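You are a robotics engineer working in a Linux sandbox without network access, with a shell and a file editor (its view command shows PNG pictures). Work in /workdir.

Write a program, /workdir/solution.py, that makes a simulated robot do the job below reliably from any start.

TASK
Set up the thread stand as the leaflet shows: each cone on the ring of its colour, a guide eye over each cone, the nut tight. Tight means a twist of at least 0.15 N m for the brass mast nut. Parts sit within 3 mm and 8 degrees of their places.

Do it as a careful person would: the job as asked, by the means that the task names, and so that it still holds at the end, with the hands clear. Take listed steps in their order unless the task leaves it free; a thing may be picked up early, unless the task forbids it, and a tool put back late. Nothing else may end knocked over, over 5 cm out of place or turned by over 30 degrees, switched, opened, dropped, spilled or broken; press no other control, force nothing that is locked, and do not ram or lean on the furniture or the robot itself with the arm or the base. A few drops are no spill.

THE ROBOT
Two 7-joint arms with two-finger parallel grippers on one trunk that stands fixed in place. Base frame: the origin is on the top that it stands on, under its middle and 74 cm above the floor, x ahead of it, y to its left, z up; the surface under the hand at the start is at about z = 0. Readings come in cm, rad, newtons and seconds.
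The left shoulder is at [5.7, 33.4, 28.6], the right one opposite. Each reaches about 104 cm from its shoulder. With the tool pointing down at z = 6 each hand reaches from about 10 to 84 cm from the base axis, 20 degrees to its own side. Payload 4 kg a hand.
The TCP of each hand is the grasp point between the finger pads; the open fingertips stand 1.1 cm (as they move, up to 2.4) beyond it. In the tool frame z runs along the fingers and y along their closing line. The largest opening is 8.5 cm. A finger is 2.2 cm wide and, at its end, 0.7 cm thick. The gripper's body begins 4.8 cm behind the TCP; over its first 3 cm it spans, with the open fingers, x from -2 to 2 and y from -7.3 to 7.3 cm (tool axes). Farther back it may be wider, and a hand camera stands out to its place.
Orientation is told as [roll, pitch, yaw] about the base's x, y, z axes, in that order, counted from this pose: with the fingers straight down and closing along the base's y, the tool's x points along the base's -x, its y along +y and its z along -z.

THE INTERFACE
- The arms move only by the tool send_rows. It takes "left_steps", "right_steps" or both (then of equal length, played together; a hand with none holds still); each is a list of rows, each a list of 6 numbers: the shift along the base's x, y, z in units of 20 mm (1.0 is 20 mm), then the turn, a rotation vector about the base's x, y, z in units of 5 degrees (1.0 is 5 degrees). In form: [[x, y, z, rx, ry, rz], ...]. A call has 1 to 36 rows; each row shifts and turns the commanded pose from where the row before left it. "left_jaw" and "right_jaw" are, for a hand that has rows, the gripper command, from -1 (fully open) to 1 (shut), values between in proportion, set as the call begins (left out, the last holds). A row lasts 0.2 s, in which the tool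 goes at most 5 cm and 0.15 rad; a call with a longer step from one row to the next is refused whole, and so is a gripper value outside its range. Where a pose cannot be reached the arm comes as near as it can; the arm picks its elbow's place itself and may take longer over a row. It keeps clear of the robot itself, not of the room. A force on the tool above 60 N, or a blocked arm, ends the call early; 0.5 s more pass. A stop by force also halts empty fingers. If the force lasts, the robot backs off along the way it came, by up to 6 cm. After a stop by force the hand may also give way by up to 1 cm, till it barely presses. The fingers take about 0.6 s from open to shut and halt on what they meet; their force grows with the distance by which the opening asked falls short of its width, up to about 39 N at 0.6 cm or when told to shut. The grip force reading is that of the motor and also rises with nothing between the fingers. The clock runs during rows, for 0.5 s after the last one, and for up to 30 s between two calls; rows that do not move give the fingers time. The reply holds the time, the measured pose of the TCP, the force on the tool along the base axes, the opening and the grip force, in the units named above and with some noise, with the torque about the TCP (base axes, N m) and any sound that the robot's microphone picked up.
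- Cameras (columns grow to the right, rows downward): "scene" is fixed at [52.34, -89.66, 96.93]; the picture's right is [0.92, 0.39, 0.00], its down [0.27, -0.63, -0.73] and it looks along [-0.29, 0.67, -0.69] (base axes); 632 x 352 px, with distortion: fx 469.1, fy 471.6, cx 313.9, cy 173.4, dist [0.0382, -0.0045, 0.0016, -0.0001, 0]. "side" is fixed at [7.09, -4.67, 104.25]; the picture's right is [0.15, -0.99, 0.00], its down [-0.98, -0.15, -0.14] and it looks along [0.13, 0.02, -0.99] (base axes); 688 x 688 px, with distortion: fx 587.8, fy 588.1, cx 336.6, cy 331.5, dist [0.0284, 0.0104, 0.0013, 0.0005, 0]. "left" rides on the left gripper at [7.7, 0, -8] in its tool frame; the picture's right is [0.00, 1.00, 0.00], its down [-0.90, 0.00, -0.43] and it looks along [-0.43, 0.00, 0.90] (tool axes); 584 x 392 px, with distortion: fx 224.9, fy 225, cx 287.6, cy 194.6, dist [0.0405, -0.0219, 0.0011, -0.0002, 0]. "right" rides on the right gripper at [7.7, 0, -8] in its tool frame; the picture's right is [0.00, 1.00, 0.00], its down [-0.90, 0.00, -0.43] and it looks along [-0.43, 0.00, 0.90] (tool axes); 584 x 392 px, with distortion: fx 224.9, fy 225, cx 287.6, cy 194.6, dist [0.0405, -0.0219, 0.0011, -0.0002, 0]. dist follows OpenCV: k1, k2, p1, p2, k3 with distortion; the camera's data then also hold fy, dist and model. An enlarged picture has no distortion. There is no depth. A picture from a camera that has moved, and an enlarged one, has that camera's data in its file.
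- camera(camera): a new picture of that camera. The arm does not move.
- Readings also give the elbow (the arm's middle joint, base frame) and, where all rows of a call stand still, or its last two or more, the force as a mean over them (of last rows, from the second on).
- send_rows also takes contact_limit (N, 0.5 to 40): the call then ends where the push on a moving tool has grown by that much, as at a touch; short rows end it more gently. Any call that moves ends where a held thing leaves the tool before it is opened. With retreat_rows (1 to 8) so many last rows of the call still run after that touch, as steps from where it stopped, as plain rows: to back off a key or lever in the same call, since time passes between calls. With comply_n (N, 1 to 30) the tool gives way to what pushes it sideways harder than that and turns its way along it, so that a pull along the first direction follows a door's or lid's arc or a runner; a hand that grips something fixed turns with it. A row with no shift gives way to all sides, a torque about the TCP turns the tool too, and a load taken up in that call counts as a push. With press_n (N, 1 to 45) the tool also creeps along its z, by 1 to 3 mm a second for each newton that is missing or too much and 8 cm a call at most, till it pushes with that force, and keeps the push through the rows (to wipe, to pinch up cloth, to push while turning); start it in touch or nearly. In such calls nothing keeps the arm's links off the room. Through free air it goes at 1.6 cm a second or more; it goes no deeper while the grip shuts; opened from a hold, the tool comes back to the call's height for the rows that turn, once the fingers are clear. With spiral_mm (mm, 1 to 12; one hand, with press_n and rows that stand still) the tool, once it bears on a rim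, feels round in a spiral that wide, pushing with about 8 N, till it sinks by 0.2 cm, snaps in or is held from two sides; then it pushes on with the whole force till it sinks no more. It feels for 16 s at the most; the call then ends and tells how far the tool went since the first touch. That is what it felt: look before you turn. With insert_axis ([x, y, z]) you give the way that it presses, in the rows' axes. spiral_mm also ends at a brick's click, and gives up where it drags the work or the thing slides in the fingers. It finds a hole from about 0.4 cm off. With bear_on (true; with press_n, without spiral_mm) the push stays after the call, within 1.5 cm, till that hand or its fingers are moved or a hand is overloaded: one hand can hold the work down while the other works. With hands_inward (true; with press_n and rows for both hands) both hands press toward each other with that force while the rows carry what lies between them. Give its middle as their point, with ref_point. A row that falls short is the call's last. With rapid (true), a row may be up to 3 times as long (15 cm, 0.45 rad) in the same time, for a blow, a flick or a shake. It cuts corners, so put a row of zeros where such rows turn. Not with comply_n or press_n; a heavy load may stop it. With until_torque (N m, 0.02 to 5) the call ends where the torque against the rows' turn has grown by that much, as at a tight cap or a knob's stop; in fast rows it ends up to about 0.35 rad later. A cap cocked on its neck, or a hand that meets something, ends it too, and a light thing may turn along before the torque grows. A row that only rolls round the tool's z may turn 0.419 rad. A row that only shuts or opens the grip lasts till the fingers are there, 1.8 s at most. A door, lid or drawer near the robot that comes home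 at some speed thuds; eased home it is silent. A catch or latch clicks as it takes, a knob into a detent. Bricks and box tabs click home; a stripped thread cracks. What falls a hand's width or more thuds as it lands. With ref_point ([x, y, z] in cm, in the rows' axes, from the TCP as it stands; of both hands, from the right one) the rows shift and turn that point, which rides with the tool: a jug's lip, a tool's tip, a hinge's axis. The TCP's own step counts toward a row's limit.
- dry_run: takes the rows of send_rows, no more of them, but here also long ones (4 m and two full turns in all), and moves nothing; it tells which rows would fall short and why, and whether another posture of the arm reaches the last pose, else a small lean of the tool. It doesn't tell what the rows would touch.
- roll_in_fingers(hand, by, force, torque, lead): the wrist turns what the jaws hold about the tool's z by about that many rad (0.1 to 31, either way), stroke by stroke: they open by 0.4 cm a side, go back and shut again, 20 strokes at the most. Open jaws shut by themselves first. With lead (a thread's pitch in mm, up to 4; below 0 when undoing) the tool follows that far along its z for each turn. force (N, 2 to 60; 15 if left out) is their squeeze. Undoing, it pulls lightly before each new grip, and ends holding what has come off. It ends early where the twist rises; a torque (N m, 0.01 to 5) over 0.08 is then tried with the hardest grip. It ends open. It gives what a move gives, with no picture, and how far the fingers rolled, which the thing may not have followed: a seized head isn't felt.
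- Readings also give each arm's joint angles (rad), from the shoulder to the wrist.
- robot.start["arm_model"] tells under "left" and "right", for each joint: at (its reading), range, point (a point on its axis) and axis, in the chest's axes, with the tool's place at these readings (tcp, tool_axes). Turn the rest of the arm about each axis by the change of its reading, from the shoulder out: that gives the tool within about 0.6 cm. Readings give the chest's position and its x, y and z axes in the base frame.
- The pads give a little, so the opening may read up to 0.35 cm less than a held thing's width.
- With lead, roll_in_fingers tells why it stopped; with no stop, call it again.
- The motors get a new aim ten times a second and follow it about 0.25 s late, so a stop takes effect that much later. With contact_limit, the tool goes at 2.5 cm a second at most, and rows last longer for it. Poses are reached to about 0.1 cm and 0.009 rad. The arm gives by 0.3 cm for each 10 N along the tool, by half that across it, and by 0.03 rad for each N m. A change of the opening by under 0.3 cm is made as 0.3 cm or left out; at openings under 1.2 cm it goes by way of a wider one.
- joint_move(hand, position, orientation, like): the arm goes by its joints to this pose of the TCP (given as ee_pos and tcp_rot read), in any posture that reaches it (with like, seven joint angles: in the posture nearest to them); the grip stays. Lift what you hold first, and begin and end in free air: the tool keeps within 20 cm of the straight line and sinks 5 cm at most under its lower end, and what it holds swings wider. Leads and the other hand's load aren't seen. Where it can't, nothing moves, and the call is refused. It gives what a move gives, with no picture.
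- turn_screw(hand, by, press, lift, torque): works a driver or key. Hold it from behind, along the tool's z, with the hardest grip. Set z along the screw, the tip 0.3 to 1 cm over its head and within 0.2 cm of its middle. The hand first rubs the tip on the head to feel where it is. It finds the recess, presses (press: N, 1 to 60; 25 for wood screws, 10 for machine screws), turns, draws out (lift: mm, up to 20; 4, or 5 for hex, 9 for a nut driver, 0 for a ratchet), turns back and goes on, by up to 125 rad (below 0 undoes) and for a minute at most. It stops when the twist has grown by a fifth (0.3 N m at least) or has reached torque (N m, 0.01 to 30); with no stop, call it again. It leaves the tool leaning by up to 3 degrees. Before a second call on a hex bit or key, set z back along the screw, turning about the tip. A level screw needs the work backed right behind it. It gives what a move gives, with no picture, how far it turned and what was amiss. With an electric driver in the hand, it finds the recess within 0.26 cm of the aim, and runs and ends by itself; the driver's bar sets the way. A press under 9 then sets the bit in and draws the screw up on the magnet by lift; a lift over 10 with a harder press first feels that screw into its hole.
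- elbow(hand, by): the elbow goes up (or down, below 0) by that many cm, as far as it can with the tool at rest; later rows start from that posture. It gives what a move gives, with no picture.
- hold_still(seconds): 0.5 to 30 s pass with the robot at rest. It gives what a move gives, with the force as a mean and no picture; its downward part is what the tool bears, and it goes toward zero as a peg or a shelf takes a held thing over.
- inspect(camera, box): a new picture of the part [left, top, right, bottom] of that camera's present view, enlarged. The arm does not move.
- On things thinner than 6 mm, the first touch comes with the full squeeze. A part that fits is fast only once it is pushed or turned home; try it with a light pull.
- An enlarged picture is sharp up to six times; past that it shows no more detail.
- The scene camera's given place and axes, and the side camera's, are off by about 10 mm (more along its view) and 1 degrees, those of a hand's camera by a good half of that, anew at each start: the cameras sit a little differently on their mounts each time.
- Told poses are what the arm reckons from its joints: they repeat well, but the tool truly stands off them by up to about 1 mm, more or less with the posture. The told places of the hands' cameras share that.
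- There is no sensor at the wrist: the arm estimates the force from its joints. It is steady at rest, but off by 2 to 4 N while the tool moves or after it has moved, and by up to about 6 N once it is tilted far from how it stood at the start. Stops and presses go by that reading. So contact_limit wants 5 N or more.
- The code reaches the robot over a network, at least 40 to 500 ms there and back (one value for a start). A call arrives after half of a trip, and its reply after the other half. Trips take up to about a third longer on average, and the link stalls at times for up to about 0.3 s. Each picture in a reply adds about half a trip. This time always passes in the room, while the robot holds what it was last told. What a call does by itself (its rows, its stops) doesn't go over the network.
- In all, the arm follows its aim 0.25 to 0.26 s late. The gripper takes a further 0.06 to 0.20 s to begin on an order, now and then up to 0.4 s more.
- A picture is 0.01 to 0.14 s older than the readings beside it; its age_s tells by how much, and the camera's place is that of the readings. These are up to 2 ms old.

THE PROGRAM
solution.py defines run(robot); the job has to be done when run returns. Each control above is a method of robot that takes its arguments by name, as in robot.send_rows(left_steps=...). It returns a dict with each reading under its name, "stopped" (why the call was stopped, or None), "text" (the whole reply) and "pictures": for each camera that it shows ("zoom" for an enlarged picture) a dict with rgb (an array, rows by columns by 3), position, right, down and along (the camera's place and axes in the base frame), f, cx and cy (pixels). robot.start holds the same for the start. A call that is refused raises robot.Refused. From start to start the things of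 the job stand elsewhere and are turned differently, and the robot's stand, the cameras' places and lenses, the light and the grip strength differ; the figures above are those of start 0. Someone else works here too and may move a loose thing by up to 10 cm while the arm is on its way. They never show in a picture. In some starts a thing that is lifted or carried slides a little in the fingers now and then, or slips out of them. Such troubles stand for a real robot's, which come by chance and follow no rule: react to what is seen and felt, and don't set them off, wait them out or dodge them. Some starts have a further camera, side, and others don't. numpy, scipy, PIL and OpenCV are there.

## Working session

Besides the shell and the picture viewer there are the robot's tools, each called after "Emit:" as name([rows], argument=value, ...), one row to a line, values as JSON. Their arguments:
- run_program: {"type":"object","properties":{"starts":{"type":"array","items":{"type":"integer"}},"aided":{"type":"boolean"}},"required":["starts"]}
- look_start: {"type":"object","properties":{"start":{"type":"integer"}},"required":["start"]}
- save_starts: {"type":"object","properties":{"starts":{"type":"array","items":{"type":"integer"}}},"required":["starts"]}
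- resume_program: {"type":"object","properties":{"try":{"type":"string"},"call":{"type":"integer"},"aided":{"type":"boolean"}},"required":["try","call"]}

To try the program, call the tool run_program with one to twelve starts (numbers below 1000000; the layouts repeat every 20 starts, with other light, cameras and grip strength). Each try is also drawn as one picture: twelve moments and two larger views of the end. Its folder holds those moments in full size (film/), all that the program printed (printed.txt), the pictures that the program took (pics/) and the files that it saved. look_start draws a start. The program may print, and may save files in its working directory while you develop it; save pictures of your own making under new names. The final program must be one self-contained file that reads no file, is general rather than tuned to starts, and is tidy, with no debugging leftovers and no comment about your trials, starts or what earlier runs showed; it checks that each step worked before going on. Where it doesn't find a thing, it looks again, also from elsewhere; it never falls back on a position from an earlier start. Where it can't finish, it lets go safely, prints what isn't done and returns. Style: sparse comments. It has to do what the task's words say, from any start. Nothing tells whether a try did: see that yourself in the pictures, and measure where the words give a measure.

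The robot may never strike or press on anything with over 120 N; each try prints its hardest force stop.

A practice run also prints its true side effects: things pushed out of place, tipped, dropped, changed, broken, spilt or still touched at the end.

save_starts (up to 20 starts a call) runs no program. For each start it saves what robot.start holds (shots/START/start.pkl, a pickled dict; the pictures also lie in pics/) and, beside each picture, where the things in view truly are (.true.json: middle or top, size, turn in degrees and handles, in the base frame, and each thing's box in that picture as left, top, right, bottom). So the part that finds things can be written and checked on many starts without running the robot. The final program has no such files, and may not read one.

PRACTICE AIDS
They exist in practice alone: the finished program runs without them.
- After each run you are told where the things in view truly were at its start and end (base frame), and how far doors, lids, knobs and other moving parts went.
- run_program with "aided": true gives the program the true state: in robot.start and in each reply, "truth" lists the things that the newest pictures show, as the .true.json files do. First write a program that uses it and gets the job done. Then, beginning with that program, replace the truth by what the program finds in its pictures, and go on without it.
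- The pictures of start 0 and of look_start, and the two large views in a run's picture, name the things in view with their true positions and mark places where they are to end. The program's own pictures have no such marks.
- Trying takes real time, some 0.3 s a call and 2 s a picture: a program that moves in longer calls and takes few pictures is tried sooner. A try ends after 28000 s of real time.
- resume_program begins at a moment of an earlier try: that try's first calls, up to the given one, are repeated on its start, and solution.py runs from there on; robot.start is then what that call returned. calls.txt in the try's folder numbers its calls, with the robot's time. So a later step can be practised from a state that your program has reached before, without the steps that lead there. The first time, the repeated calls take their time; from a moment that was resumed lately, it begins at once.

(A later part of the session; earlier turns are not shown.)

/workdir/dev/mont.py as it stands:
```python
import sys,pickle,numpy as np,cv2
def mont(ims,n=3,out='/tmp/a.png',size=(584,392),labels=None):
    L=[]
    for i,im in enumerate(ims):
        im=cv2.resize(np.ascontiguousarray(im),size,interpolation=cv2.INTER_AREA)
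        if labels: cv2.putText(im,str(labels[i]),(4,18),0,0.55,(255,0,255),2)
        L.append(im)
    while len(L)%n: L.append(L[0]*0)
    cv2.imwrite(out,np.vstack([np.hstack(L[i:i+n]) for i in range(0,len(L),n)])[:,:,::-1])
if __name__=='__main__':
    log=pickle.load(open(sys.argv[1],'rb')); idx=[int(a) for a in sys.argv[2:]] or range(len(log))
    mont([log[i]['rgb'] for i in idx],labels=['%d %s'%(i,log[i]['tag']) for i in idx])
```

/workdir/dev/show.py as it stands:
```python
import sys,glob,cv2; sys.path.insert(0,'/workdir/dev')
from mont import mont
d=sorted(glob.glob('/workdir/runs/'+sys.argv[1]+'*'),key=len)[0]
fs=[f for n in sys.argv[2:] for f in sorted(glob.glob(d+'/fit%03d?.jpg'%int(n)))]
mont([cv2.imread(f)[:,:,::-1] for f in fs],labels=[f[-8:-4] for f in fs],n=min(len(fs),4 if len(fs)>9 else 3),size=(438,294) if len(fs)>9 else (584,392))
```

Emit:
run_program(starts=[226,223,236,243,246,256,247,253,259,241], aided=true)

```text
start 226: the program ran to its end; ended at 848 s after 521 calls; force stops 0; side effects: none; picture: runs/018_start226/film.png
truly, at the start (base frame, cm): thread stand base middle [26.3, 42.7, 2.7], turned -97.0 degrees; felt washer middle [17.9, 82.1, 0.4], turned -71.0 degrees; cone holder middle [46.2, 30.9, 1.7], turned 2.0 degrees; felt washer middle [10.0, 64.7, 0.4], turned 177.0 degrees; cone holder middle [17.4, 28.6, 1.7], turned -97.0 degrees; felt washer middle [50.4, 70.9, 0.4], turned -100.0 degrees; cone holder middle [18.8, 20.7, 1.7], turned 65.0 degrees; blue thread cone middle [33.6, 64.5, 5.0], turned 139.0 degrees; red thread cone middle [38.1, 8.2, 5.0], turned 179.0 degrees; yellow thread cone middle [32.5, 78.5, 5.0], turned -25.0 degrees; stand mast middle [43.8, 39.0, 10.1], turned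 -79.0 degrees; thread guide middle [30.4, 21.9, 0.8], turned -54.0 degrees; brass mast nut middle [10.9, 10.2, 0.7], turned -73.0 degrees; green thread cone middle [48.0, 23.0, 5.0], turned 90.0 degrees; hip section middle [37.7, -9.6, 1.2], turned -102.0 degrees; chest section middle [27.8, -9.5, 1.2], turned -79.0 degrees
truly, at the end (base frame, cm): thread stand base middle [26.3, 42.7, 2.7], turned -97.0 degrees; felt washer middle [24.2, 47.7, 1.8], turned -168.0 degrees; cone holder middle [31.7, 42.1, 3.9], turned 16.0 degrees; felt washer middle [31.7, 42.1, 1.8], turned 117.0 degrees; cone holder middle [23.0, 38.5, 3.9], turned -60.0 degrees; felt washer middle [23.1, 38.4, 1.8], turned -161.0 degrees; cone holder middle [24.3, 47.8, 3.9], turned -175.0 degrees; blue thread cone middle [31.7, 42.1, 7.2], turned 108.0 degrees; red thread cone middle [24.3, 47.8, 7.2], turned -107.0 degrees; yellow thread cone middle [23.0, 38.4, 7.2], turned -62.0 degrees; stand mast middle [26.3, 42.7, 10.7], turned -39.0 degrees; thread guide middle [25.8, 44.0, 18.2], turned 22.0 degrees; brass mast nut middle [26.3, 42.7, 19.7], turned 3.0 degrees; midriff section middle [26.3, -51.9, 1.2], turned -108.0 degrees
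Trying again: the nut is not where it was.
Trying again: the nut is not where it was.
Trying again: the nut is not where it was.
Trying again: the nut is not where it was.
Trying again: the nut is not where it was.
Trying again: the nut is not where it was.
The thread stand is set up.

start 223: the program ran to its end; ended at 709 s after 440 calls; force stops 0; side effects: none; picture: runs/018_start223/film.png
truly, at the start (base frame, cm): thread stand base middle [24.2, 6.3, 2.7], turned -89.0 degrees; felt washer middle [17.5, 28.3, 0.4], turned 29.0 degrees; cone holder middle [13.4, -17.7, 1.7], turned -90.0 degrees; felt washer middle [28.1, 25.6, 0.4], turned -20.0 degrees; cone holder middle [33.7, -8.4, 1.7], turned 156.0 degrees; felt washer middle [28.9, 39.4, 0.4], turned 19.0 degrees; cone holder middle [13.4, -10.1, 1.7], turned -97.0 degrees; blue thread cone middle [40.4, 30.2, 5.0], turned -41.0 degrees; red thread cone middle [25.0, -10.4, 5.0], turned -82.0 degrees; yellow thread cone middle [40.0, 17.8, 5.0], turned 13.0 degrees; stand mast middle [42.1, 5.6, 10.1], turned -87.0 degrees; thread guide middle [31.5, -22.7, 0.8], turned -55.0 degrees; brass mast nut middle [5.8, 12.8, 0.7], turned -68.0 degrees; mast block middle [42.1, 5.6, 1.8], turned -87.0 degrees; leaflet middle [58.2, 6.9, 13.3], turned -91.0 degrees; green thread cone middle [43.0, -17.0, 5.0], turned 90.0 degrees
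truly, at the end (base frame, cm): thread stand base middle [24.2, 6.3, 2.7], turned -89.0 degrees; felt washer middle [21.5, 1.5, 1.8], turned 50.0 degrees; cone holder middle [21.6, 1.5, 3.9], turned -126.0 degrees; felt washer middle [29.6, 6.3, 1.8], turned -18.0 degrees; cone holder middle [29.6, 6.3, 3.9], turned 168.0 degrees; felt washer middle [21.4, 10.9, 1.8], turned 21.0 degrees; cone holder middle [21.5, 10.9, 3.9], turned -58.0 degrees; blue thread cone middle [29.7, 6.3, 7.2], turned -86.0 degrees; red thread cone middle [21.5, 10.9, 7.2], turned -66.0 degrees; yellow thread cone middle [21.6, 1.5, 7.2], turned -62.0 degrees; stand mast middle [24.2, 6.3, 10.7], turned -89.0 degrees; thread guide middle [25.5, 6.3, 18.2], turned -90.0 degrees; brass mast nut middle [24.2, 6.3, 19.7], turned -101.0 degrees; form plate middle [21.5, -62.5, 1.3], turned -84.0 degrees; chest section middle [22.8, -49.5, 1.2], turned -79.0 degrees; belly section middle [31.1, -62.0, 1.2], turned -95.0 degrees
Trying again: the washer slipped out of the fingers.
Trying again: the cone does not sit right in the fingers.
The thread stand is set up.

start 236: the program ran to its end; ended at 736 s after 423 calls; force stops 0; side effects: none; picture: runs/018_start236/film.png
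truly, at the start (base frame, cm): thread stand base middle [26.2, 10.1, 2.7], turned -91.0 degrees; felt washer middle [6.2, 21.0, 0.4], turned -25.0 degrees; cone holder middle [19.2, -17.5, 1.7], turned -176.0 degrees; felt washer middle [29.6, 26.6, 0.4], turned 170.0 degrees; cone holder middle [10.6, 1.3, 1.7], turned -153.0 degrees; felt washer middle [16.1, 32.4, 0.4], turned 144.0 degrees; cone holder middle [30.5, -26.9, 1.7], turned 29.0 degrees; blue thread cone middle [33.1, 35.4, 5.0], turned -107.0 degrees; red thread cone middle [41.7, -0.8, 5.0], turned 135.0 degrees; yellow thread cone middle [41.2, 26.3, 5.0], turned -126.0 degrees; stand mast middle [42.1, 8.7, 10.1], turned -93.0 degrees; thread guide middle [33.2, -14.9, 0.8], turned -65.0 degrees; brass mast nut middle [22.1, -5.5, 0.7], turned 78.0 degrees; green thread cone middle [43.0, -12.0, 5.0], turned 90.0 degrees; leaflet middle [58.4, 10.0, 13.3], turned -90.0 degrees; mast block middle [42.1, 8.7, 1.8], turned -93.0 degrees
truly, at the end (base frame, cm): thread stand base middle [26.2, 10.1, 2.7], turned -91.0 degrees; felt washer middle [23.6, 14.9, 1.8], turned -121.0 degrees; cone holder middle [23.6, 14.8, 3.9], turned -146.0 degrees; felt washer middle [31.6, 10.0, 1.8], turned -146.0 degrees; cone holder middle [23.5, 5.5, 3.9], turned -123.0 degrees; felt washer middle [23.5, 5.4, 1.8], turned 97.0 degrees; cone holder middle [31.7, 10.0, 3.9], turned 81.0 degrees; blue thread cone middle [31.6, 10.1, 7.2], turned -153.0 degrees; red thread cone middle [23.6, 14.8, 7.2], turned 136.0 degrees; yellow thread cone middle [23.6, 5.5, 7.2], turned 179.0 degrees; stand mast middle [26.3, 10.1, 10.7], turned -89.0 degrees; thread guide middle [27.6, 10.1, 18.2], turned -92.0 degrees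; brass mast nut middle [26.3, 10.1, 19.7], turned 94.0 degrees; form plate middle [21.5, -57.5, 1.3], turned -84.0 degrees; belly section middle [31.1, -57.0, 1.2], turned -95.0 degrees; chest section middle [22.8, -44.5, 1.2], turned -79.0 degrees
Trying again: the washer is not where it was.
Trying again: the cone does not sit right in the fingers.
The thread stand is set up.

start 243: the program ran to its end; ended at 690 s after 399 calls; force stops 0; side effects: none; picture: runs/018_start243/film.png
truly, at the start (base frame, cm): thread stand base middle [24.2, 6.3, 2.7], turned -89.0 degrees; felt washer middle [17.5, 28.3, 0.4], turned 29.0 degrees; cone holder middle [13.4, -17.7, 1.7], turned -90.0 degrees; felt washer middle [28.1, 25.6, 0.4], turned -20.0 degrees; cone holder middle [33.7, -8.4, 1.7], turned 156.0 degrees; felt washer middle [28.9, 39.4, 0.4], turned 19.0 degrees; cone holder middle [13.4, -10.1, 1.7], turned -97.0 degrees; blue thread cone middle [40.4, 30.2, 5.0], turned -41.0 degrees; red thread cone middle [25.0, -10.4, 5.0], turned -82.0 degrees; yellow thread cone middle [40.0, 17.8, 5.0], turned 13.0 degrees; stand mast middle [42.1, 5.6, 10.1], turned -87.0 degrees; thread guide middle [31.5, -22.7, 0.8], turned -55.0 degrees; brass mast nut middle [5.8, 12.8, 0.7], turned -68.0 degrees; mast block middle [42.1, 5.6, 1.8], turned -87.0 degrees; leaflet middle [58.2, 6.9, 13.3], turned -91.0 degrees; green thread cone middle [43.0, -17.0, 5.0], turned 90.0 degrees
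truly, at the end (base frame, cm): thread stand base middle [24.2, 6.3, 2.7], turned -89.0 degrees; felt washer middle [21.6, 1.6, 1.8], turned 47.0 degrees; cone holder middle [21.6, 1.5, 3.9], turned -126.0 degrees; felt washer middle [29.6, 6.3, 1.8], turned -18.0 degrees; cone holder middle [29.6, 6.4, 3.9], turned 172.0 degrees; felt washer middle [21.4, 10.9, 1.8], turned 28.0 degrees; cone holder middle [21.4, 10.8, 3.9], turned -58.0 degrees; blue thread cone middle [29.6, 6.3, 7.2], turned -85.0 degrees; red thread cone middle [21.4, 10.9, 7.2], turned -66.0 degrees; yellow thread cone middle [21.6, 1.5, 7.2], turned -61.0 degrees; stand mast middle [24.2, 6.2, 10.7], turned -89.0 degrees; thread guide middle [25.6, 6.2, 18.2], turned -90.0 degrees; brass mast nut middle [24.2, 6.2, 19.7], turned -114.0 degrees; form plate middle [21.5, -62.5, 1.3], turned -84.0 degrees; chest section middle [22.8, -49.5, 1.2], turned -79.0 degrees; belly section middle [31.1, -62.0, 1.2], turned -95.0 degrees
The thread stand is set up.

start 246: the program ran to its end; ended at 737 s after 417 calls; force stops 0; side effects: none; picture: runs/018_start246/film.png
truly, at the start (base frame, cm): thread stand base middle [26.3, 42.7, 2.7], turned -97.0 degrees; felt washer middle [17.9, 82.1, 0.4], turned -71.0 degrees; cone holder middle [46.2, 30.9, 1.7], turned 2.0 degrees; felt washer middle [10.0, 64.8, 0.4], turned 177.0 degrees; cone holder middle [17.4, 28.6, 1.7], turned -97.0 degrees; felt washer middle [50.4, 70.9, 0.4], turned -100.0 degrees; cone holder middle [18.7, 20.7, 1.7], turned 65.0 degrees; blue thread cone middle [33.6, 64.5, 5.0], turned 139.0 degrees; red thread cone middle [38.1, 8.2, 5.0], turned 179.0 degrees; yellow thread cone middle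 [32.5, 78.5, 5.0], turned -25.0 degrees; stand mast middle [43.8, 39.0, 10.1], turned -79.0 degrees; thread guide middle [30.4, 21.9, 0.8], turned -54.0 degrees; brass mast nut middle [10.9, 10.2, 0.7], turned -73.0 degrees; leaflet middle [62.7, 42.9, 13.3], turned -90.0 degrees; hip section middle [37.7, -9.5, 1.2], turned -102.0 degrees; mast block middle [43.8, 39.0, 1.8], turned -79.0 degrees
truly, at the end (base frame, cm): thread stand base middle [26.3, 42.7, 2.7], turned -97.0 degrees; felt washer middle [24.3, 47.8, 1.8], turned -167.0 degrees; cone holder middle [31.7, 42.1, 3.9], turned 9.0 degrees; felt washer middle [31.7, 42.1, 1.8], turned 118.0 degrees; cone holder middle [23.0, 38.5, 3.9], turned -22.0 degrees; felt washer middle [23.0, 38.4, 1.8], turned -167.0 degrees; cone holder middle [24.2, 47.7, 3.9], turned -175.0 degrees; blue thread cone middle [31.7, 42.1, 7.2], turned 109.0 degrees; red thread cone middle [24.2, 47.7, 7.2], turned -107.0 degrees; yellow thread cone middle [23.0, 38.5, 7.2], turned -67.0 degrees; stand mast middle [26.3, 42.7, 10.7], turned -36.0 degrees; thread guide middle [25.8, 44.0, 18.2], turned 22.0 degrees; brass mast nut middle [26.3, 42.7, 19.7], turned -56.0 degrees; midriff section middle [26.3, -51.9, 1.2], turned -108.0 degrees
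The thread stand is set up.

start 256: the program ran to its end; ended at 675 s after 385 calls; force stops 0; side effects: none; picture: runs/018_start256/film.png
truly, at the start (base frame, cm): thread stand base middle [26.2, 10.1, 2.7], turned -91.0 degrees; felt washer middle [6.2, 21.0, 0.4], turned -25.0 degrees; cone holder middle [19.2, -17.5, 1.7], turned -176.0 degrees; felt washer middle [29.6, 26.6, 0.4], turned 170.0 degrees; cone holder middle [10.6, 1.3, 1.7], turned -153.0 degrees; felt washer middle [16.1, 32.4, 0.4], turned 144.0 degrees; cone holder middle [30.5, -26.9, 1.7], turned 29.0 degrees; blue thread cone middle [33.1, 35.4, 5.0], turned -107.0 degrees; red thread cone middle [41.7, -0.8, 5.0], turned 135.0 degrees; yellow thread cone middle [41.2, 26.3, 5.0], turned -126.0 degrees; stand mast middle [42.1, 8.7, 10.1], turned -93.0 degrees; thread guide middle [33.2, -14.9, 0.8], turned -65.0 degrees; brass mast nut middle [22.1, -5.5, 0.7], turned 78.0 degrees; green thread cone middle [43.0, -12.0, 5.0], turned 90.0 degrees; leaflet middle [58.4, 10.0, 13.3], turned -90.0 degrees; mast block middle [42.1, 8.7, 1.8], turned -93.0 degrees
truly, at the end (base frame, cm): thread stand base middle [26.2, 10.1, 2.7], turned -91.0 degrees; felt washer middle [23.6, 14.9, 1.8], turned -122.0 degrees; cone holder middle [23.7, 14.8, 3.9], turned -146.0 degrees; felt washer middle [31.6, 10.1, 1.8], turned -148.0 degrees; cone holder middle [23.4, 5.5, 3.9], turned -123.0 degrees; felt washer middle [23.5, 5.5, 1.8], turned 84.0 degrees; cone holder middle [31.7, 10.1, 3.9], turned 74.0 degrees; blue thread cone middle [31.7, 10.1, 7.2], turned -153.0 degrees; red thread cone middle [23.7, 14.8, 7.2], turned 134.0 degrees; yellow thread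 cone middle [23.4, 5.5, 7.2], turned -172.0 degrees; stand mast middle [26.3, 10.1, 10.7], turned -89.0 degrees; thread guide middle [27.6, 10.1, 18.2], turned -90.0 degrees; brass mast nut middle [26.3, 10.1, 19.7], turned 87.0 degrees; form plate middle [21.5, -57.5, 1.3], turned -84.0 degrees; belly section middle [31.1, -57.0, 1.2], turned -95.0 degrees; chest section middle [22.8, -44.5, 1.2], turned -79.0 degrees
The thread stand is set up.

start 247: the program ran to its end; ended at 667 s after 373 calls; force stops 0; side effects: none; picture: runs/018_start247/film.png
truly, at the start (base frame, cm): thread stand base middle [27.4, -10.3, 2.7], turned -89.0 degrees; felt washer middle [45.2, 11.7, 0.4], turned 10.0 degrees; cone holder middle [8.9, -42.8, 1.7], turned 31.0 degrees; felt washer middle [25.8, 13.7, 0.4], turned -11.0 degrees; cone holder middle [7.8, -17.7, 1.7], turned -112.0 degrees; felt washer middle [37.0, 10.6, 0.4], turned -106.0 degrees; cone holder middle [20.3, -35.4, 1.7], turned 133.0 degrees; blue thread cone middle [36.8, 18.8, 5.0], turned 101.0 degrees; red thread cone middle [45.6, -45.6, 5.0], turned 154.0 degrees; yellow thread cone middle [47.6, -1.3, 5.0], turned -45.0 degrees; stand mast middle [45.9, -12.2, 10.1], turned -65.0 degrees; thread guide middle [33.6, -35.4, 0.8], turned -22.0 degrees; brass mast nut middle [32.4, 3.3, 0.7], turned 36.0 degrees; leaflet middle [63.3, -11.0, 13.3], turned -91.0 degrees; mast block middle [45.9, -12.2, 1.8], turned -65.0 degrees; green thread cone middle [48.0, -32.0, 5.0], turned 90.0 degrees
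truly, at the end (base frame, cm): thread stand base middle [27.4, -10.3, 2.7], turned -89.0 degrees; felt washer middle [24.5, -5.7, 1.8], turned 49.0 degrees; cone holder middle [24.8, -15.0, 3.9], turned 152.0 degrees; felt washer middle [32.8, -10.2, 1.8], turned -62.0 degrees; cone holder middle [32.7, -10.2, 3.9], turned -89.0 degrees; felt washer middle [24.8, -15.1, 1.8], turned -134.0 degrees; cone holder middle [24.5, -5.8, 3.9], turned 179.0 degrees; blue thread cone middle [32.7, -10.2, 7.2], turned 79.0 degrees; red thread cone middle [24.6, -5.8, 7.2], turned -131.0 degrees; yellow thread cone middle [24.8, -15.0, 7.2], turned -37.0 degrees; stand mast middle [27.3, -10.3, 10.7], turned -28.0 degrees; thread guide middle [26.7, -9.2, 18.2], turned 31.0 degrees; brass mast nut middle [27.3, -10.3, 19.7], turned 19.0 degrees; chest section middle [27.8, -64.5, 1.2], turned -79.0 degrees; hip section middle [37.7, -64.6, 1.2], turned -102.0 degrees
The thread stand is set up.

start 253: the program ran to its end; ended at 708 s after 385 calls; force stops 0; side effects: none; picture: runs/018_start253/film.png
truly, at the start (base frame, cm): thread stand base middle [17.8, 8.8, 2.7], turned -90.0 degrees; felt washer middle [16.1, 34.2, 0.4], turned 67.0 degrees; cone holder middle [9.5, -15.6, 1.7], turned -77.0 degrees; felt washer middle [18.6, 24.8, 0.4], turned -169.0 degrees; cone holder middle [0.8, -14.3, 1.7], turned 96.0 degrees; felt washer middle [30.4, 28.3, 0.4], turned -45.0 degrees; cone holder middle [35.4, -27.0, 1.7], turned 170.0 degrees; blue thread cone middle [38.5, 19.5, 5.0], turned 88.0 degrees; red thread cone middle [37.4, -2.3, 5.0], turned 11.0 degrees; yellow thread cone middle [32.8, 38.7, 5.0], turned 154.0 degrees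; stand mast middle [36.7, 9.5, 10.1], turned -115.0 degrees; thread guide middle [22.8, -10.8, 0.8], turned -55.0 degrees; brass mast nut middle [20.0, -28.4, 0.7], turned 160.0 degrees; green thread cone middle [38.0, -12.0, 5.0], turned 90.0 degrees; leaflet middle [53.7, 6.1, 13.3], turned -91.0 degrees; mast block middle [36.7, 9.5, 1.8], turned -115.0 degrees
truly, at the end (base frame, cm): thread stand base middle [17.8, 8.8, 2.7], turned -90.0 degrees; felt washer middle [15.1, 4.2, 1.8], turned 150.0 degrees; cone holder middle [15.1, 4.1, 3.9], turned -24.0 degrees; felt washer middle [15.1, 13.5, 1.8], turned -99.0 degrees; cone holder middle [15.0, 13.4, 3.9], turned 164.0 degrees; felt washer middle [23.2, 8.8, 1.8], turned -24.0 degrees; cone holder middle [23.2, 8.8, 3.9], turned -127.0 degrees; blue thread cone middle [23.2, 8.8, 7.2], turned 58.0 degrees; red thread cone middle [15.0, 13.5, 7.2], turned 72.0 degrees; yellow thread cone middle [15.0, 4.1, 7.2], turned 64.0 degrees; stand mast middle [17.8, 8.8, 10.7], turned -149.0 degrees; thread guide middle [19.1, 8.8, 18.2], turned -90.0 degrees; brass mast nut middle [17.8, 8.8, 19.7], turned 156.0 degrees; belly section middle [26.1, -57.0, 1.2], turned -95.0 degrees; form plate middle [16.5, -57.5, 1.3], turned -84.0 degrees; shoulder section middle [35.5, -57.0, 1.2], turned -105.0 degrees
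Trying again: the rings' colours could not be told.
The thread stand is set up.

start 259: the program ran to its end; ended at 858 s after 444 calls; force stops 0; side effects: none; picture: runs/018_start259/film.png
truly, at the start (base frame, cm): thread stand base middle [33.3, -17.6, 2.7], turned -46.0 degrees; felt washer middle [18.8, -8.0, 0.4], turned 43.0 degrees; cone holder middle [41.5, -48.8, 1.7], turned -55.0 degrees; felt washer middle [1.3, -16.4, 0.4], turned -115.0 degrees; cone holder middle [48.6, -31.8, 1.7], turned 99.0 degrees; felt washer middle [14.9, 2.5, 0.4], turned 64.0 degrees; cone holder middle [53.0, -24.6, 1.7], turned -88.0 degrees; blue thread cone middle [30.7, 7.3, 5.0], turned -31.0 degrees; red thread cone middle [36.4, 1.2, 5.0], turned 44.0 degrees; yellow thread cone middle [20.5, 19.7, 5.0], turned 21.0 degrees; stand mast middle [45.1, -6.8, 10.1], turned -30.0 degrees; thread guide middle [27.3, -42.9, 0.8], turned -56.0 degrees; brass mast nut middle [13.6, -24.6, 0.7], turned -134.0 degrees; leaflet middle [56.9, 3.9, 13.3], turned -44.0 degrees; mast block middle [45.1, -6.8, 1.8], turned -30.0 degrees; green thread cone middle [60.1, -20.5, 5.0], turned 135.0 degrees
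truly, at the end (base frame, cm): thread stand base middle [33.3, -17.6, 2.7], turned -46.0 degrees; felt washer middle [28.2, -16.1, 1.8], turned 57.0 degrees; cone holder middle [34.6, -22.8, 3.9], turned -12.0 degrees; felt washer middle [37.3, -13.9, 1.8], turned -78.0 degrees; cone holder middle [28.2, -16.0, 3.9], turned 141.0 degrees; felt washer middle [34.6, -22.9, 1.8], turned 41.0 degrees; cone holder middle [37.3, -13.9, 3.9], turned -67.0 degrees; blue thread cone middle [37.3, -13.9, 7.2], turned -55.0 degrees; red thread cone middle [28.1, -16.1, 7.2], turned -5.0 degrees; yellow thread cone middle [34.6, -22.8, 7.2], turned 125.0 degrees; stand mast middle [33.4, -17.6, 10.7], turned -46.0 degrees; thread guide middle [32.1, -17.2, 18.2], turned 73.0 degrees; brass mast nut middle [33.4, -17.6, 19.7], turned -167.0 degrees
Trying again: the holder is not where it was.
The thread stand is set up.

start 241: the program ran to its end; ended at 844 s after 459 calls; force stops 0; side effects: none; picture: runs/018_start241/film.png
truly, at the start (base frame, cm): thread stand base middle [24.6, -7.2, 2.7], turned 178.0 degrees; felt washer middle [30.4, 33.2, 0.4], turned 25.0 degrees; cone holder middle [29.8, 9.7, 1.7], turned 60.0 degrees; felt washer middle [20.8, 14.0, 0.4], turned 162.0 degrees; cone holder middle [18.9, -33.7, 1.7], turned -75.0 degrees; felt washer middle [50.8, 23.0, 0.4], turned -42.0 degrees; cone holder middle [26.9, -28.7, 1.7], turned -154.0 degrees; blue thread cone middle [39.8, 20.4, 5.0], turned -73.0 degrees; red thread cone middle [47.2, -16.1, 5.0], turned -124.0 degrees; yellow thread cone middle [46.2, 4.3, 5.0], turned 50.0 degrees; stand mast middle [39.3, -5.4, 10.1], turned -93.0 degrees; thread guide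 middle [38.2, -29.9, 0.8], turned -65.0 degrees; brass mast nut middle [15.2, 6.5, 0.7], turned 64.0 degrees; green thread cone middle [48.0, -27.0, 5.0], turned 90.0 degrees; leaflet middle [63.8, -7.1, 13.3], turned -91.0 degrees; mast block middle [39.3, -5.4, 1.8], turned -93.0 degrees
truly, at the end (base frame, cm): thread stand base middle [24.6, -7.2, 2.7], turned 178.0 degrees; felt washer middle [24.4, -12.7, 1.8], turned 69.0 degrees; cone holder middle [29.4, -4.7, 3.9], turned 43.0 degrees; felt washer middle [20.0, -4.3, 1.8], turned 172.0 degrees; cone holder middle [24.4, -12.6, 3.9], turned -62.0 degrees; felt washer middle [29.3, -4.8, 1.8], turned -66.0 degrees; cone holder middle [20.1, -4.4, 3.9], turned -157.0 degrees; blue thread cone middle [24.4, -12.6, 7.2], turned -120.0 degrees; red thread cone middle [29.4, -4.7, 7.2], turned -125.0 degrees; yellow thread cone middle [20.1, -4.4, 7.2], turned 15.0 degrees; stand mast middle [24.6, -7.2, 10.7], turned -123.0 degrees; thread guide middle [25.8, -6.6, 18.2], turned -63.0 degrees; brass mast nut middle [24.6, -7.2, 19.7], turned 26.0 degrees; chest section middle [27.8, -59.5, 1.2], turned -79.0 degrees; form plate middle [26.5, -72.5, 1.3], turned -84.0 degrees; hip section middle [37.8, -59.5, 1.2], turned -102.0 degrees
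Trying again: the rings' colours could not be told.
Trying again: the washer does not sit right in the fingers.
Trying again: the cone slipped out of the fingers.
Trying again: the cone slipped out of the fingers.
The thread stand is set up.
```

```bash
cd /workdir; grep -n -B7 -A3 "TROUBLE" runs/018_start226/dbg.txt | sed -e 's/miss.*sag/sag/' | cut -c1-170 | head -80; ls runs/018_start226 | grep -v "^fit\|^state"; ls shots/6 shots/6/pics
```

```text
336-  calibration view nut match 1.00 #111 c346 true-err [0.56, 0.39, -0.79]
337-    move right [21.43,10.46,24.,-2.03,0.] sag 0 o 8.53  
338-  calibration view nut match 0.94 #112 c349 true-err [-0.13, -0.53, -0.82]
339-  mount right [-0.07,-0.36,-0.09] [-0.58,2.68,1.29] 2 spread 0.25 #112 c349 true-err [0.47, -0.0, 0.02]
340-pick nut [11.37,10.2,0.] right [0.,277.5] cost 1.9
341-    move right [11.37,10.2,16.26,-1.44,0.] sag 0 o 4.16  
342-  fit nut  [10.96,10.22,0.] yaw -0.230 match 0.38 #113 c352 true-err [0.06, 0.02, 0.03]
343:TROUBLE the nut is not where it was
344-    move right [11.38,10.19,16.26,-1.44,-0.] sag 0 o 4.16  
345-STEP nut 438.8 c353 real 438
346-    move right [11.46,9.5,28.,-1.44,0.] sag 0 o 4.16  
--
356-pick nut [10.88,10.2,0.] left [-8.,112.5] cost 3.0
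357-    move left [10.89,10.2,16.39,1.96,-0.14] sag 7 o 4.2  
358-  fit nut  [10.92,10.11,0.] yaw 0.000 match 1.00 #116 c387 true-err [0.02, -0.09, 0.03]
359-    move left [10.92,10.11,16.39,1.96,-0.14] sag 7 o 4.2  
360-    move left [10.92,10.11,5.49,1.96,-0.14] sag 8 o 4.2  
361-TRUTH new place brass mast nut [10.2,4.2,0.7] tilt 0 yaw -73.0 c390
362-  fit nut  [11.18,9.95,0.] yaw 0.000 match 0.16 #117 c390 true-err [0.98, 5.75, 0.03]
363:TROUBLE the nut is not where it was
364-    move left [10.92,10.1,16.39,1.96,-0.14] sag 7 o 4.2  
365-STEP nut 489.0 c391 real 481
366-    move left [10.65,10.76,28.,1.96,0.] sag 5 o 4.2  
367-  fit nut  [10.25,4.16,0.] yaw 0.000 match 1.00 #118 c400 true-err [0.05, -0.04, 0.03]
368-    move left [-4.21,61.73,42.,5.25,0.] sag 0 o 4.24  
369-pick nut [10.25,4.16,0.] right [-15.,210.] cost 6.4
370-    move right [10.29,4.18,16.46,-2.62,-0.26] sag 0 o 4.16  
371-  fit nut  [10.27,4.16,0.] yaw 0.000 match 0.61 #119 c405 true-err [0.07, -0.04, 0.03]
372:TROUBLE the nut is not where it was
373-STEP nut 514.0 c405 real 503
374-    move right [16.19,7.6,29.69,-2.62,-0.2] sag 0 o 4.16  
375-  fit nut  [10.36,4.16,0.] yaw 0.000 match 0.93 #120 c414 true-err [0.16, -0.04, 0.03]
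376-pick nut [10.36,4.16,0.] right [-22.,217.5] cost 5.8
377-    move right [10.63,4.37,16.5,-2.49,-0.38] sag 0 o 4.16  
378-  fit nut  [10.23,4.05,0.] yaw 0.000 match 0.65 #121 c417 true-err [0.03, -0.15, 0.03]
379-    move right [10.51,4.26,16.5,-2.49,-0.38] sag 0 o 4.16  
380-    move right [10.51,4.26,5.6,-2.49,-0.38] sag 0 o 4.16  
381-  fit nut  [10.74,4.5,0.] yaw 0.000 match 0.40 #122 c420 true-err [0.54, 0.3, 0.03]
382:TROUBLE the nut is not where it was
383-    move right [10.52,4.27,16.5,-2.49,-0.38] sag 0 o 4.16  
384-STEP nut 535.0 c421 real 523
385-    move right [15.68,8.23,29.69,-2.49,-0.2] sag 0 o 4.16  
386-  fit nut  [10.35,4.17,0.] yaw 0.000 match 0.91 #123 c430 true-err [0.15, -0.03, 0.03]
387-pick nut [10.35,4.17,0.] right [-8.,255.] cost 7.1
388-    move right [10.35,4.18,16.39,-1.83,-0.14] sag 0 o 4.16  
389-  fit nut  [10.32,4.2,0.] yaw 0.000 match 0.38 #124 c433 true-err [0.12, -0.0, 0.03]
390:TROUBLE the nut is not where it was
391-    move right [10.34,4.19,16.39,-1.83,-0.14] sag 0 o 4.16  
392-STEP nut 547.5 c434 real 539
393-    move right [12.12,10.8,29.69,-1.83,-0.2] sag 0 o 4.16  
394-  fit nut  [10.38,4.2,0.] yaw 0.000 match 0.90 #125 c443 true-err [0.18, -0.0, 0.03]
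395-pick nut [10.38,4.2,0.] right [36.,322.5] cost 7.3
396-    move right [11.12,3.63,16.45,-0.65,0.63] sag 0 o 4.16  
397-  fit nut  [9.97,4.26,0.] yaw 0.000 match 0.38 #126 c446 true-err [-0.23, 0.06, 0.03]
398:TROUBLE the nut is not where it was
399-    move right [11.12,3.62,16.45,-0.65,0.63] sag 0 o 4.16  
400-STEP nut 565.2 c447 real 559
401-    move right [7.76,10.54,29.69,-1.18,-0.2] sag 0 o 4.16  
calls.txt
dbg.txt
film
film.png
pics
printed.txt
solution.py
shots/6:
pics
start.pkl

shots/6/pics:
000_left.json
000_left.png
000_left.true.json
000_right.json
000_right.png
000_right.true.json
000_scene.json
000_scene.png
000_scene.true.json
000_side.json
000_side.png
000_side.true.json
```

```bash
cd /workdir; for r in 223 236 253 259 241; do echo "== $r"; grep -B7 -A1 "TROUBLE" runs/018_start$r/dbg.txt | grep -v "^left\|^right\|^chest\|picture #" | sed -e 's/miss.*sag/sag/' | cut -c1-150; done
```

```text
== 223
    move right [21.4,1.42,3.42,-2.47,-0.13] sag 5 o 4.96 stopped in row 9 (right hand): the held thing left the tool; the commanded pose is now the me
  hold washer [-0.01,0.,0.] [1.05,-3.39,-0.] sq 5.01 match 0.44 #50 c158 true-err [0.01, -0.11, -0.03]
  hold washer [0.77,0.06,-0.68] [-5.58,-240.48,-0.84] sq 5.47 match 0.73 #51 c158 true-err [-0.48, -0.57, -0.73]
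DROP washer [21.42,1.42,6.06] 3.72 times; it has an f, cx and cy of its own
    move right [21.4,1.42,6.06,-2.47,-0.13] sag 5 o 7.04  
TROUBLE the washer slipped out of the fingers
    move right [21.4,1.42,15.79,-2.47,-0.13] sag 5 o 7.04  
--
  fit cone yellow [39.99,17.74,0.] yaw 0.000 match 0.95 #101 c297 true-err [-0.01, -0.06, 0.0]
    move left [39.99,17.74,8.15,2.49,0.] sag 1 o 6.44  
    move left [39.99,17.74,8.14,2.49,-0.] sag 1 o 4.8  
  gripped 4.8 20.5
    move left [39.99,17.73,12.65,2.49,-0.] sag 1 o 4.52  
  hold cone [-0.39,-0.02,0.1] [-8.51,-10.14,0.] sq 4.80 match 0.22 #102 c301 true-err [0.28, -0.27, 1.99]
  hold cone [-0.23,-0.04,-0.91] [-3.27,-49.54,-0.1] sq 4.80 match 0.34 #103 c301 true-err [0.35, -0.25, 0.98]
TROUBLE the cone does not sit right in the fingers
    move left [39.98,17.73,21.65,2.49,-0.] sag 1 o 4.52  
== 236
pick washer [16.13,32.54,0.] right [44.,345.] cost 9.5
    move right [16.94,32.32,15.91,-0.26,0.77] sag 2 o 7.04  
  fit washer  [16.06,32.39,0.] yaw 0.000 match 0.88 #43 c128 true-err [-0.04, -0.01, 0.0]
    move right [16.88,32.17,15.91,-0.26,0.77] sag 2 o 7.04  
    move right [16.88,32.17,4.53,-0.26,0.77] sag 2 o 7.04  
TRUTH new place felt washer [11.9,24.1,0.4] tilt 0 yaw 136.0 c131
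  fit washer  [16.06,32.09,0.] yaw 0.000 match 0.00 #44 c131 true-err [4.16, 7.99, 0.0]
TROUBLE the washer is not where it was
    move right [16.87,32.17,15.91,-0.26,0.77] sag 2 o 7.04  
--
  hold cone [0.01,-0.02,-0.08] [-1.49,0.74,-0.] sq 4.80 match 0.74 #91 c268 true-err [-0.09, 0.13, -0.0]
  hold cone [0.01,-0.02,-0.08] [-1.46,0.76,-0.01] sq 4.80 match 0.74 #92 c268 true-err [-0.09, 0.13, -0.0]
    let down [4.5,5.5,8.5,11.5,12.5,15.5,15.5,15.5,15.5,15.5,14.5,11.5,8.5,7.1]
    move left [23.53,15.,15.27,2.34,-0.] sag 0 o 4.72  
  fit base  [26.17,10.23,-0.05] yaw -0.014 match 0.99 #93 c271 true-err [-0.03, 0.13, -0.05] 0.2
  hold cone [-0.42,0.1,-0.09] [7.18,5.72,-0.] sq 4.80 match 0.26 #94 c272 true-err [0.13, -0.28, 0.49]
  hold cone [-0.03,-0.04,-0.25] [-3.41,-24.58,-0.03] sq 4.80 match 0.40 #95 c272 true-err [0.03, -0.05, 0.32]
TROUBLE the cone does not sit right in the fingers
    move left [23.52,15.,21.67,2.34,-0.] sag 0 o 4.72  
== 253
  calibration view base match 0.97 #2 c12 true-err [0.42, 0.59, -0.84] 0.2
    move left [15.29,-0.15,24.,2.4,0.] sag 0 o 8.51  
  calibration view base match 0.97 #3 c15 true-err [-0.47, 0.51, -0.74] 0.3
    move left [4.96,11.16,26.,3.8,0.] sag 2 o 8.51  
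  calibration view base match 0.99 #4 c18 true-err [-0.61, -0.39, -0.94] 0.2
  mount left [-0.15,-0.18,-1.01] [2.4,6.45,-1.27] 4 spread 0.11 #4 c18 true-err [-0.05, 0.03, -0.0] 0.5
rings ['blue', '', 'yellow']
TROUBLE the rings' colours could not be told
    move left [17.2,8.41,28.,3.8,0.] sag 0 o 8.51  
== 259
pick holder [48.65,-31.77,0.] right [0.,157.5] cost 0.9
    move right [48.65,-31.77,17.03,-3.53,0.] sag 2 o 5.15  
  fit holder  [48.59,-31.78,0.] yaw 0.000 match 0.89 #57 c179 true-err [-0.01, 0.02, 0.0]
    move right [48.59,-31.78,17.03,2.75,0.] sag 2 o 5.15  
    move right [48.59,-31.78,7.23,2.75,0.] sag 2 o 5.15  
TRUTH new place cone holder [56.9,-36.5,1.7] tilt 0 yaw 97.0 c182
  fit holder  [48.99,-31.33,0.] yaw 0.000 match 0.00 #58 c182 true-err [-7.91, 5.17, 0.0]
TROUBLE the holder is not where it was
    move right [48.59,-31.79,17.03,2.75,-0.] sag 2 o 5.18  
== 241
  calibration view base match 0.98 #2 c12 true-err [-0.02, 0.14, 0.07] -0.4
    move right [33.12,-12.15,24.,-2.55,0.] sag 0 o 8.52  
  calibration view base match 0.98 #3 c15 true-err [0.2, -0.09, 0.17] -0.5
    move right [25.37,5.23,26.,-3.95,0.] sag 0 o 8.52  
  calibration view base match 0.99 #4 c18 true-err [-0.12, -0.42, 0.22] -0.4
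  mount right [-0.28,-0.15,0.24] [-9.29,4.05,-3.24] 4 spread 0.25 #4 c18 true-err [-0.11, -0.11, 0.0] -0.2
rings ['', 'yellow', 'blue']
TROUBLE the rings' colours could not be told
    move right [24.01,-6.81,28.,-3.95,0.] sag 0 o 8.52  
--
  inserted: short 1.21 F [0.1,-0.5,-0.7]
  peek stuck #53 c152 [('washer', [24.4, -12.7, 1.8], 69.0)]
    move right [24.27,-12.51,8.91,-1.09,0.15] sag 0 o 4.88  
    move right [24.27,-12.5,8.91,-1.09,0.15] sag 0 o 4.88  
  fit base  [24.5,-7.29,-0.05] yaw 0.485 match 0.89 #54 c155 true-err [-0.1, -0.09, -0.05] -0.2
  hold washer [-0.25,0.,-0.] [0.03,0.53,-0.] sq 5.92 match 0.13 #55 c156 true-err [-0.28, 0.19, 4.88]
  hold washer [-0.33,0.04,0.01] [0.04,-258.6,0.09] sq 5.59 match 0.11 #56 c156 true-err [-0.32, 0.37, 4.88]
TROUBLE the washer does not sit right in the fingers
    move right [24.25,-12.51,16.07,-1.09,0.15] sag 0 o 4.88  
--
stopped in row 6 (left hand): the held thing left the tool; the commanded pose is now the measured one
    move left [46.21,4.23,12.65,2.62,0.] sag 0 o 6.4  
TROUBLE the cone slipped out of the fingers
    move left [46.21,4.23,21.65,2.62,-0.] sag 0 o 6.4  
--
TRUTH new place yellow thread cone [45.4,3.1,5.] tilt 0 yaw 47.0 c303
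    move left [45.9,4.04,12.66,2.75,-0.] sag 0 o 6.4  
TROUBLE the cone slipped out of the fingers
    move left [45.9,4.05,21.65,2.75,-0.] sag 0 o 6.4  
```

```bash
cd /workdir; python3 dev/show.py 018_start226 113 119 121 122 124 126; cp /tmp/a.png /tmp/b.png; sed -n 325,340p runs/018_start226/dbg.txt | cut -c1-160; sed -n 400,420p runs/018_start226/dbg.txt | sed -e 's/miss.*sag/sag/'| cut -c1-160; python3 dev/show.py 018_start223 49 50 51 102 103
```

```text
    move left [26.37,42.72,24.05,-2.25,0.] miss [0.06,0.1,-0.01] [0.66,2.03,2.43] F [0.8,0.6,-0.8] sag 0 o 2.4  
  hold guide [0.03,0.03,0.] [-1.05,0.13,-1.22] sq 2.60 match 0.94 #109 c336 true-err [0.6, -1.24, -0.04] -0.5
    move left [26.41,42.71,23.45,-2.25,-0.] miss [0.05,0.04,-0.01] [2.59,3.05,1.21] F [0.3,1.,-0.3] sag 0 o 2.4  
    move left [26.41,42.71,20.1,-2.25,-0.] miss [0.07,0.08,0.36] [1.64,-1.32,1.21] F [1.6,1.,0.2] sag 0 o 2.4 stopped in row 14 (left hand): the force on the to
  inserted: short 0.06 F [1.6,1.,0.2]
    move left [26.41,42.71,20.46,-2.25,-0.] miss [0.06,0.08,-0.] [2.89,0.24,1.21] F [1.6,1.,-0.4] sag 0 o 3.8  
    move left [26.42,42.73,25.45,-2.25,0.] miss [0.01,-0.02,-0.01] [2.09,-1.68,0.96] F [-0.4,1.3,0.1] sag 0 o 3.84  
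  fit guide  [26.4,42.77,17.37] yaw -0.136 match 0.99 #110 c341 true-err [0.6, -1.23, -0.03] 0.2
STEP nut 407.8 c341 real 412
    move left [-4.21,61.73,42.,5.53,0.] miss [-0.06,-0.03,-0.06] [-1.27,-4.29,2.34] F [-0.8,1.1,-0.6] sag 0 o 3.8  
    move right [23.38,9.78,25.,0.77,0.] miss [-0.01,0.,-0.09] [0.65,-3.55,-1.76] F [-0.1,0.2,1.9] sag 0 o 8.53  
  calibration view nut match 1.00 #111 c346 true-err [0.56, 0.39, -0.79]
    move right [21.43,10.46,24.,-2.03,0.] miss [0.08,0.,-0.01] [-0.46,3.58,-1.76] F [1.3,-0.9,2.3] sag 0 o 8.53  
  calibration view nut match 0.94 #112 c349 true-err [-0.13, -0.53, -0.82]
  mount right [-0.07,-0.36,-0.09] [-0.58,2.68,1.29] 2 spread 0.25 #112 c349 true-err [0.47, -0.0, 0.02]
pick nut [11.37,10.2,0.] right [0.,277.5] cost 1.9
STEP nut 565.2 c447 real 559
    move right [7.76,10.54,29.69,-1.18,-0.2] sag 0 o 4.16  
  fit nut  [10.39,4.19,0.] yaw 0.000 match 0.99 #127 c456 true-err [0.19, -0.01, 0.03]
    move right [23.67,-57.9,42.,-3.68,0.] sag 0 o 4.16  
pick nut [10.39,4.19,0.] left [-15.,165.] cost 7.3
    move left [10.43,4.18,19.66,2.88,-0.26] sag 2 o 4.2  
    move left [10.43,4.18,16.46,2.88,-0.26] sag 2 o 4.2  
  fit nut  [10.28,4.14,0.] yaw 0.000 match 0.97 #128 c462 true-err [0.08, -0.06, 0.03]
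    move left [10.32,4.13,16.46,2.88,-0.26] sag 2 o 4.2  
    move left [10.32,4.13,5.56,2.88,-0.26] sag 3 o 4.2  
  fit nut  [10.29,4.13,0.] yaw 0.000 match 0.99 #129 c465 true-err [0.09, -0.07, 0.03]
    move left [10.33,4.12,2.96,2.88,-0.26] sag 3 o 4.2  
    move left [10.33,4.11,2.97,2.88,-0.26] sag 3 o 2.6  
  gripped 2.6 27.4
    move left [10.33,4.11,7.46,2.88,-0.26] sag 3 o 2.6  
  hold nut [-0.01,0.01,-0.03] [2.63,2.7,0.] sq 2.60 match 1.00 #130 c469 true-err [0.01, -0.07, -0.07]
    let down [7.49,10.5,13.5,13.5,10.5,7.5,4.5,4.5,4.5,4.5,4.5,4.5,5.5,5.5,5.5,8.5,8.5,8.5,8.5,6.5,6.5,6.5,6.5,6.5,4.5,4.5,4.5,4.5,4.5,4.5]
    move left [33.7,64.56,7.48,4.84,-0.26] sag 1 o 2.6  
  hold nut [0.03,0.01,-0.01] [0.9,2.15,0.] sq 2.60 match 1.00 #131 c472 true-err [0.09, 0.02, -0.01]
    move left [33.69,64.59,7.48,-1.44,-0.26] sag 1 o 2.6  
    move left [33.69,64.59,4.49,-1.44,-0.26] sag 1 o 2.6  
```

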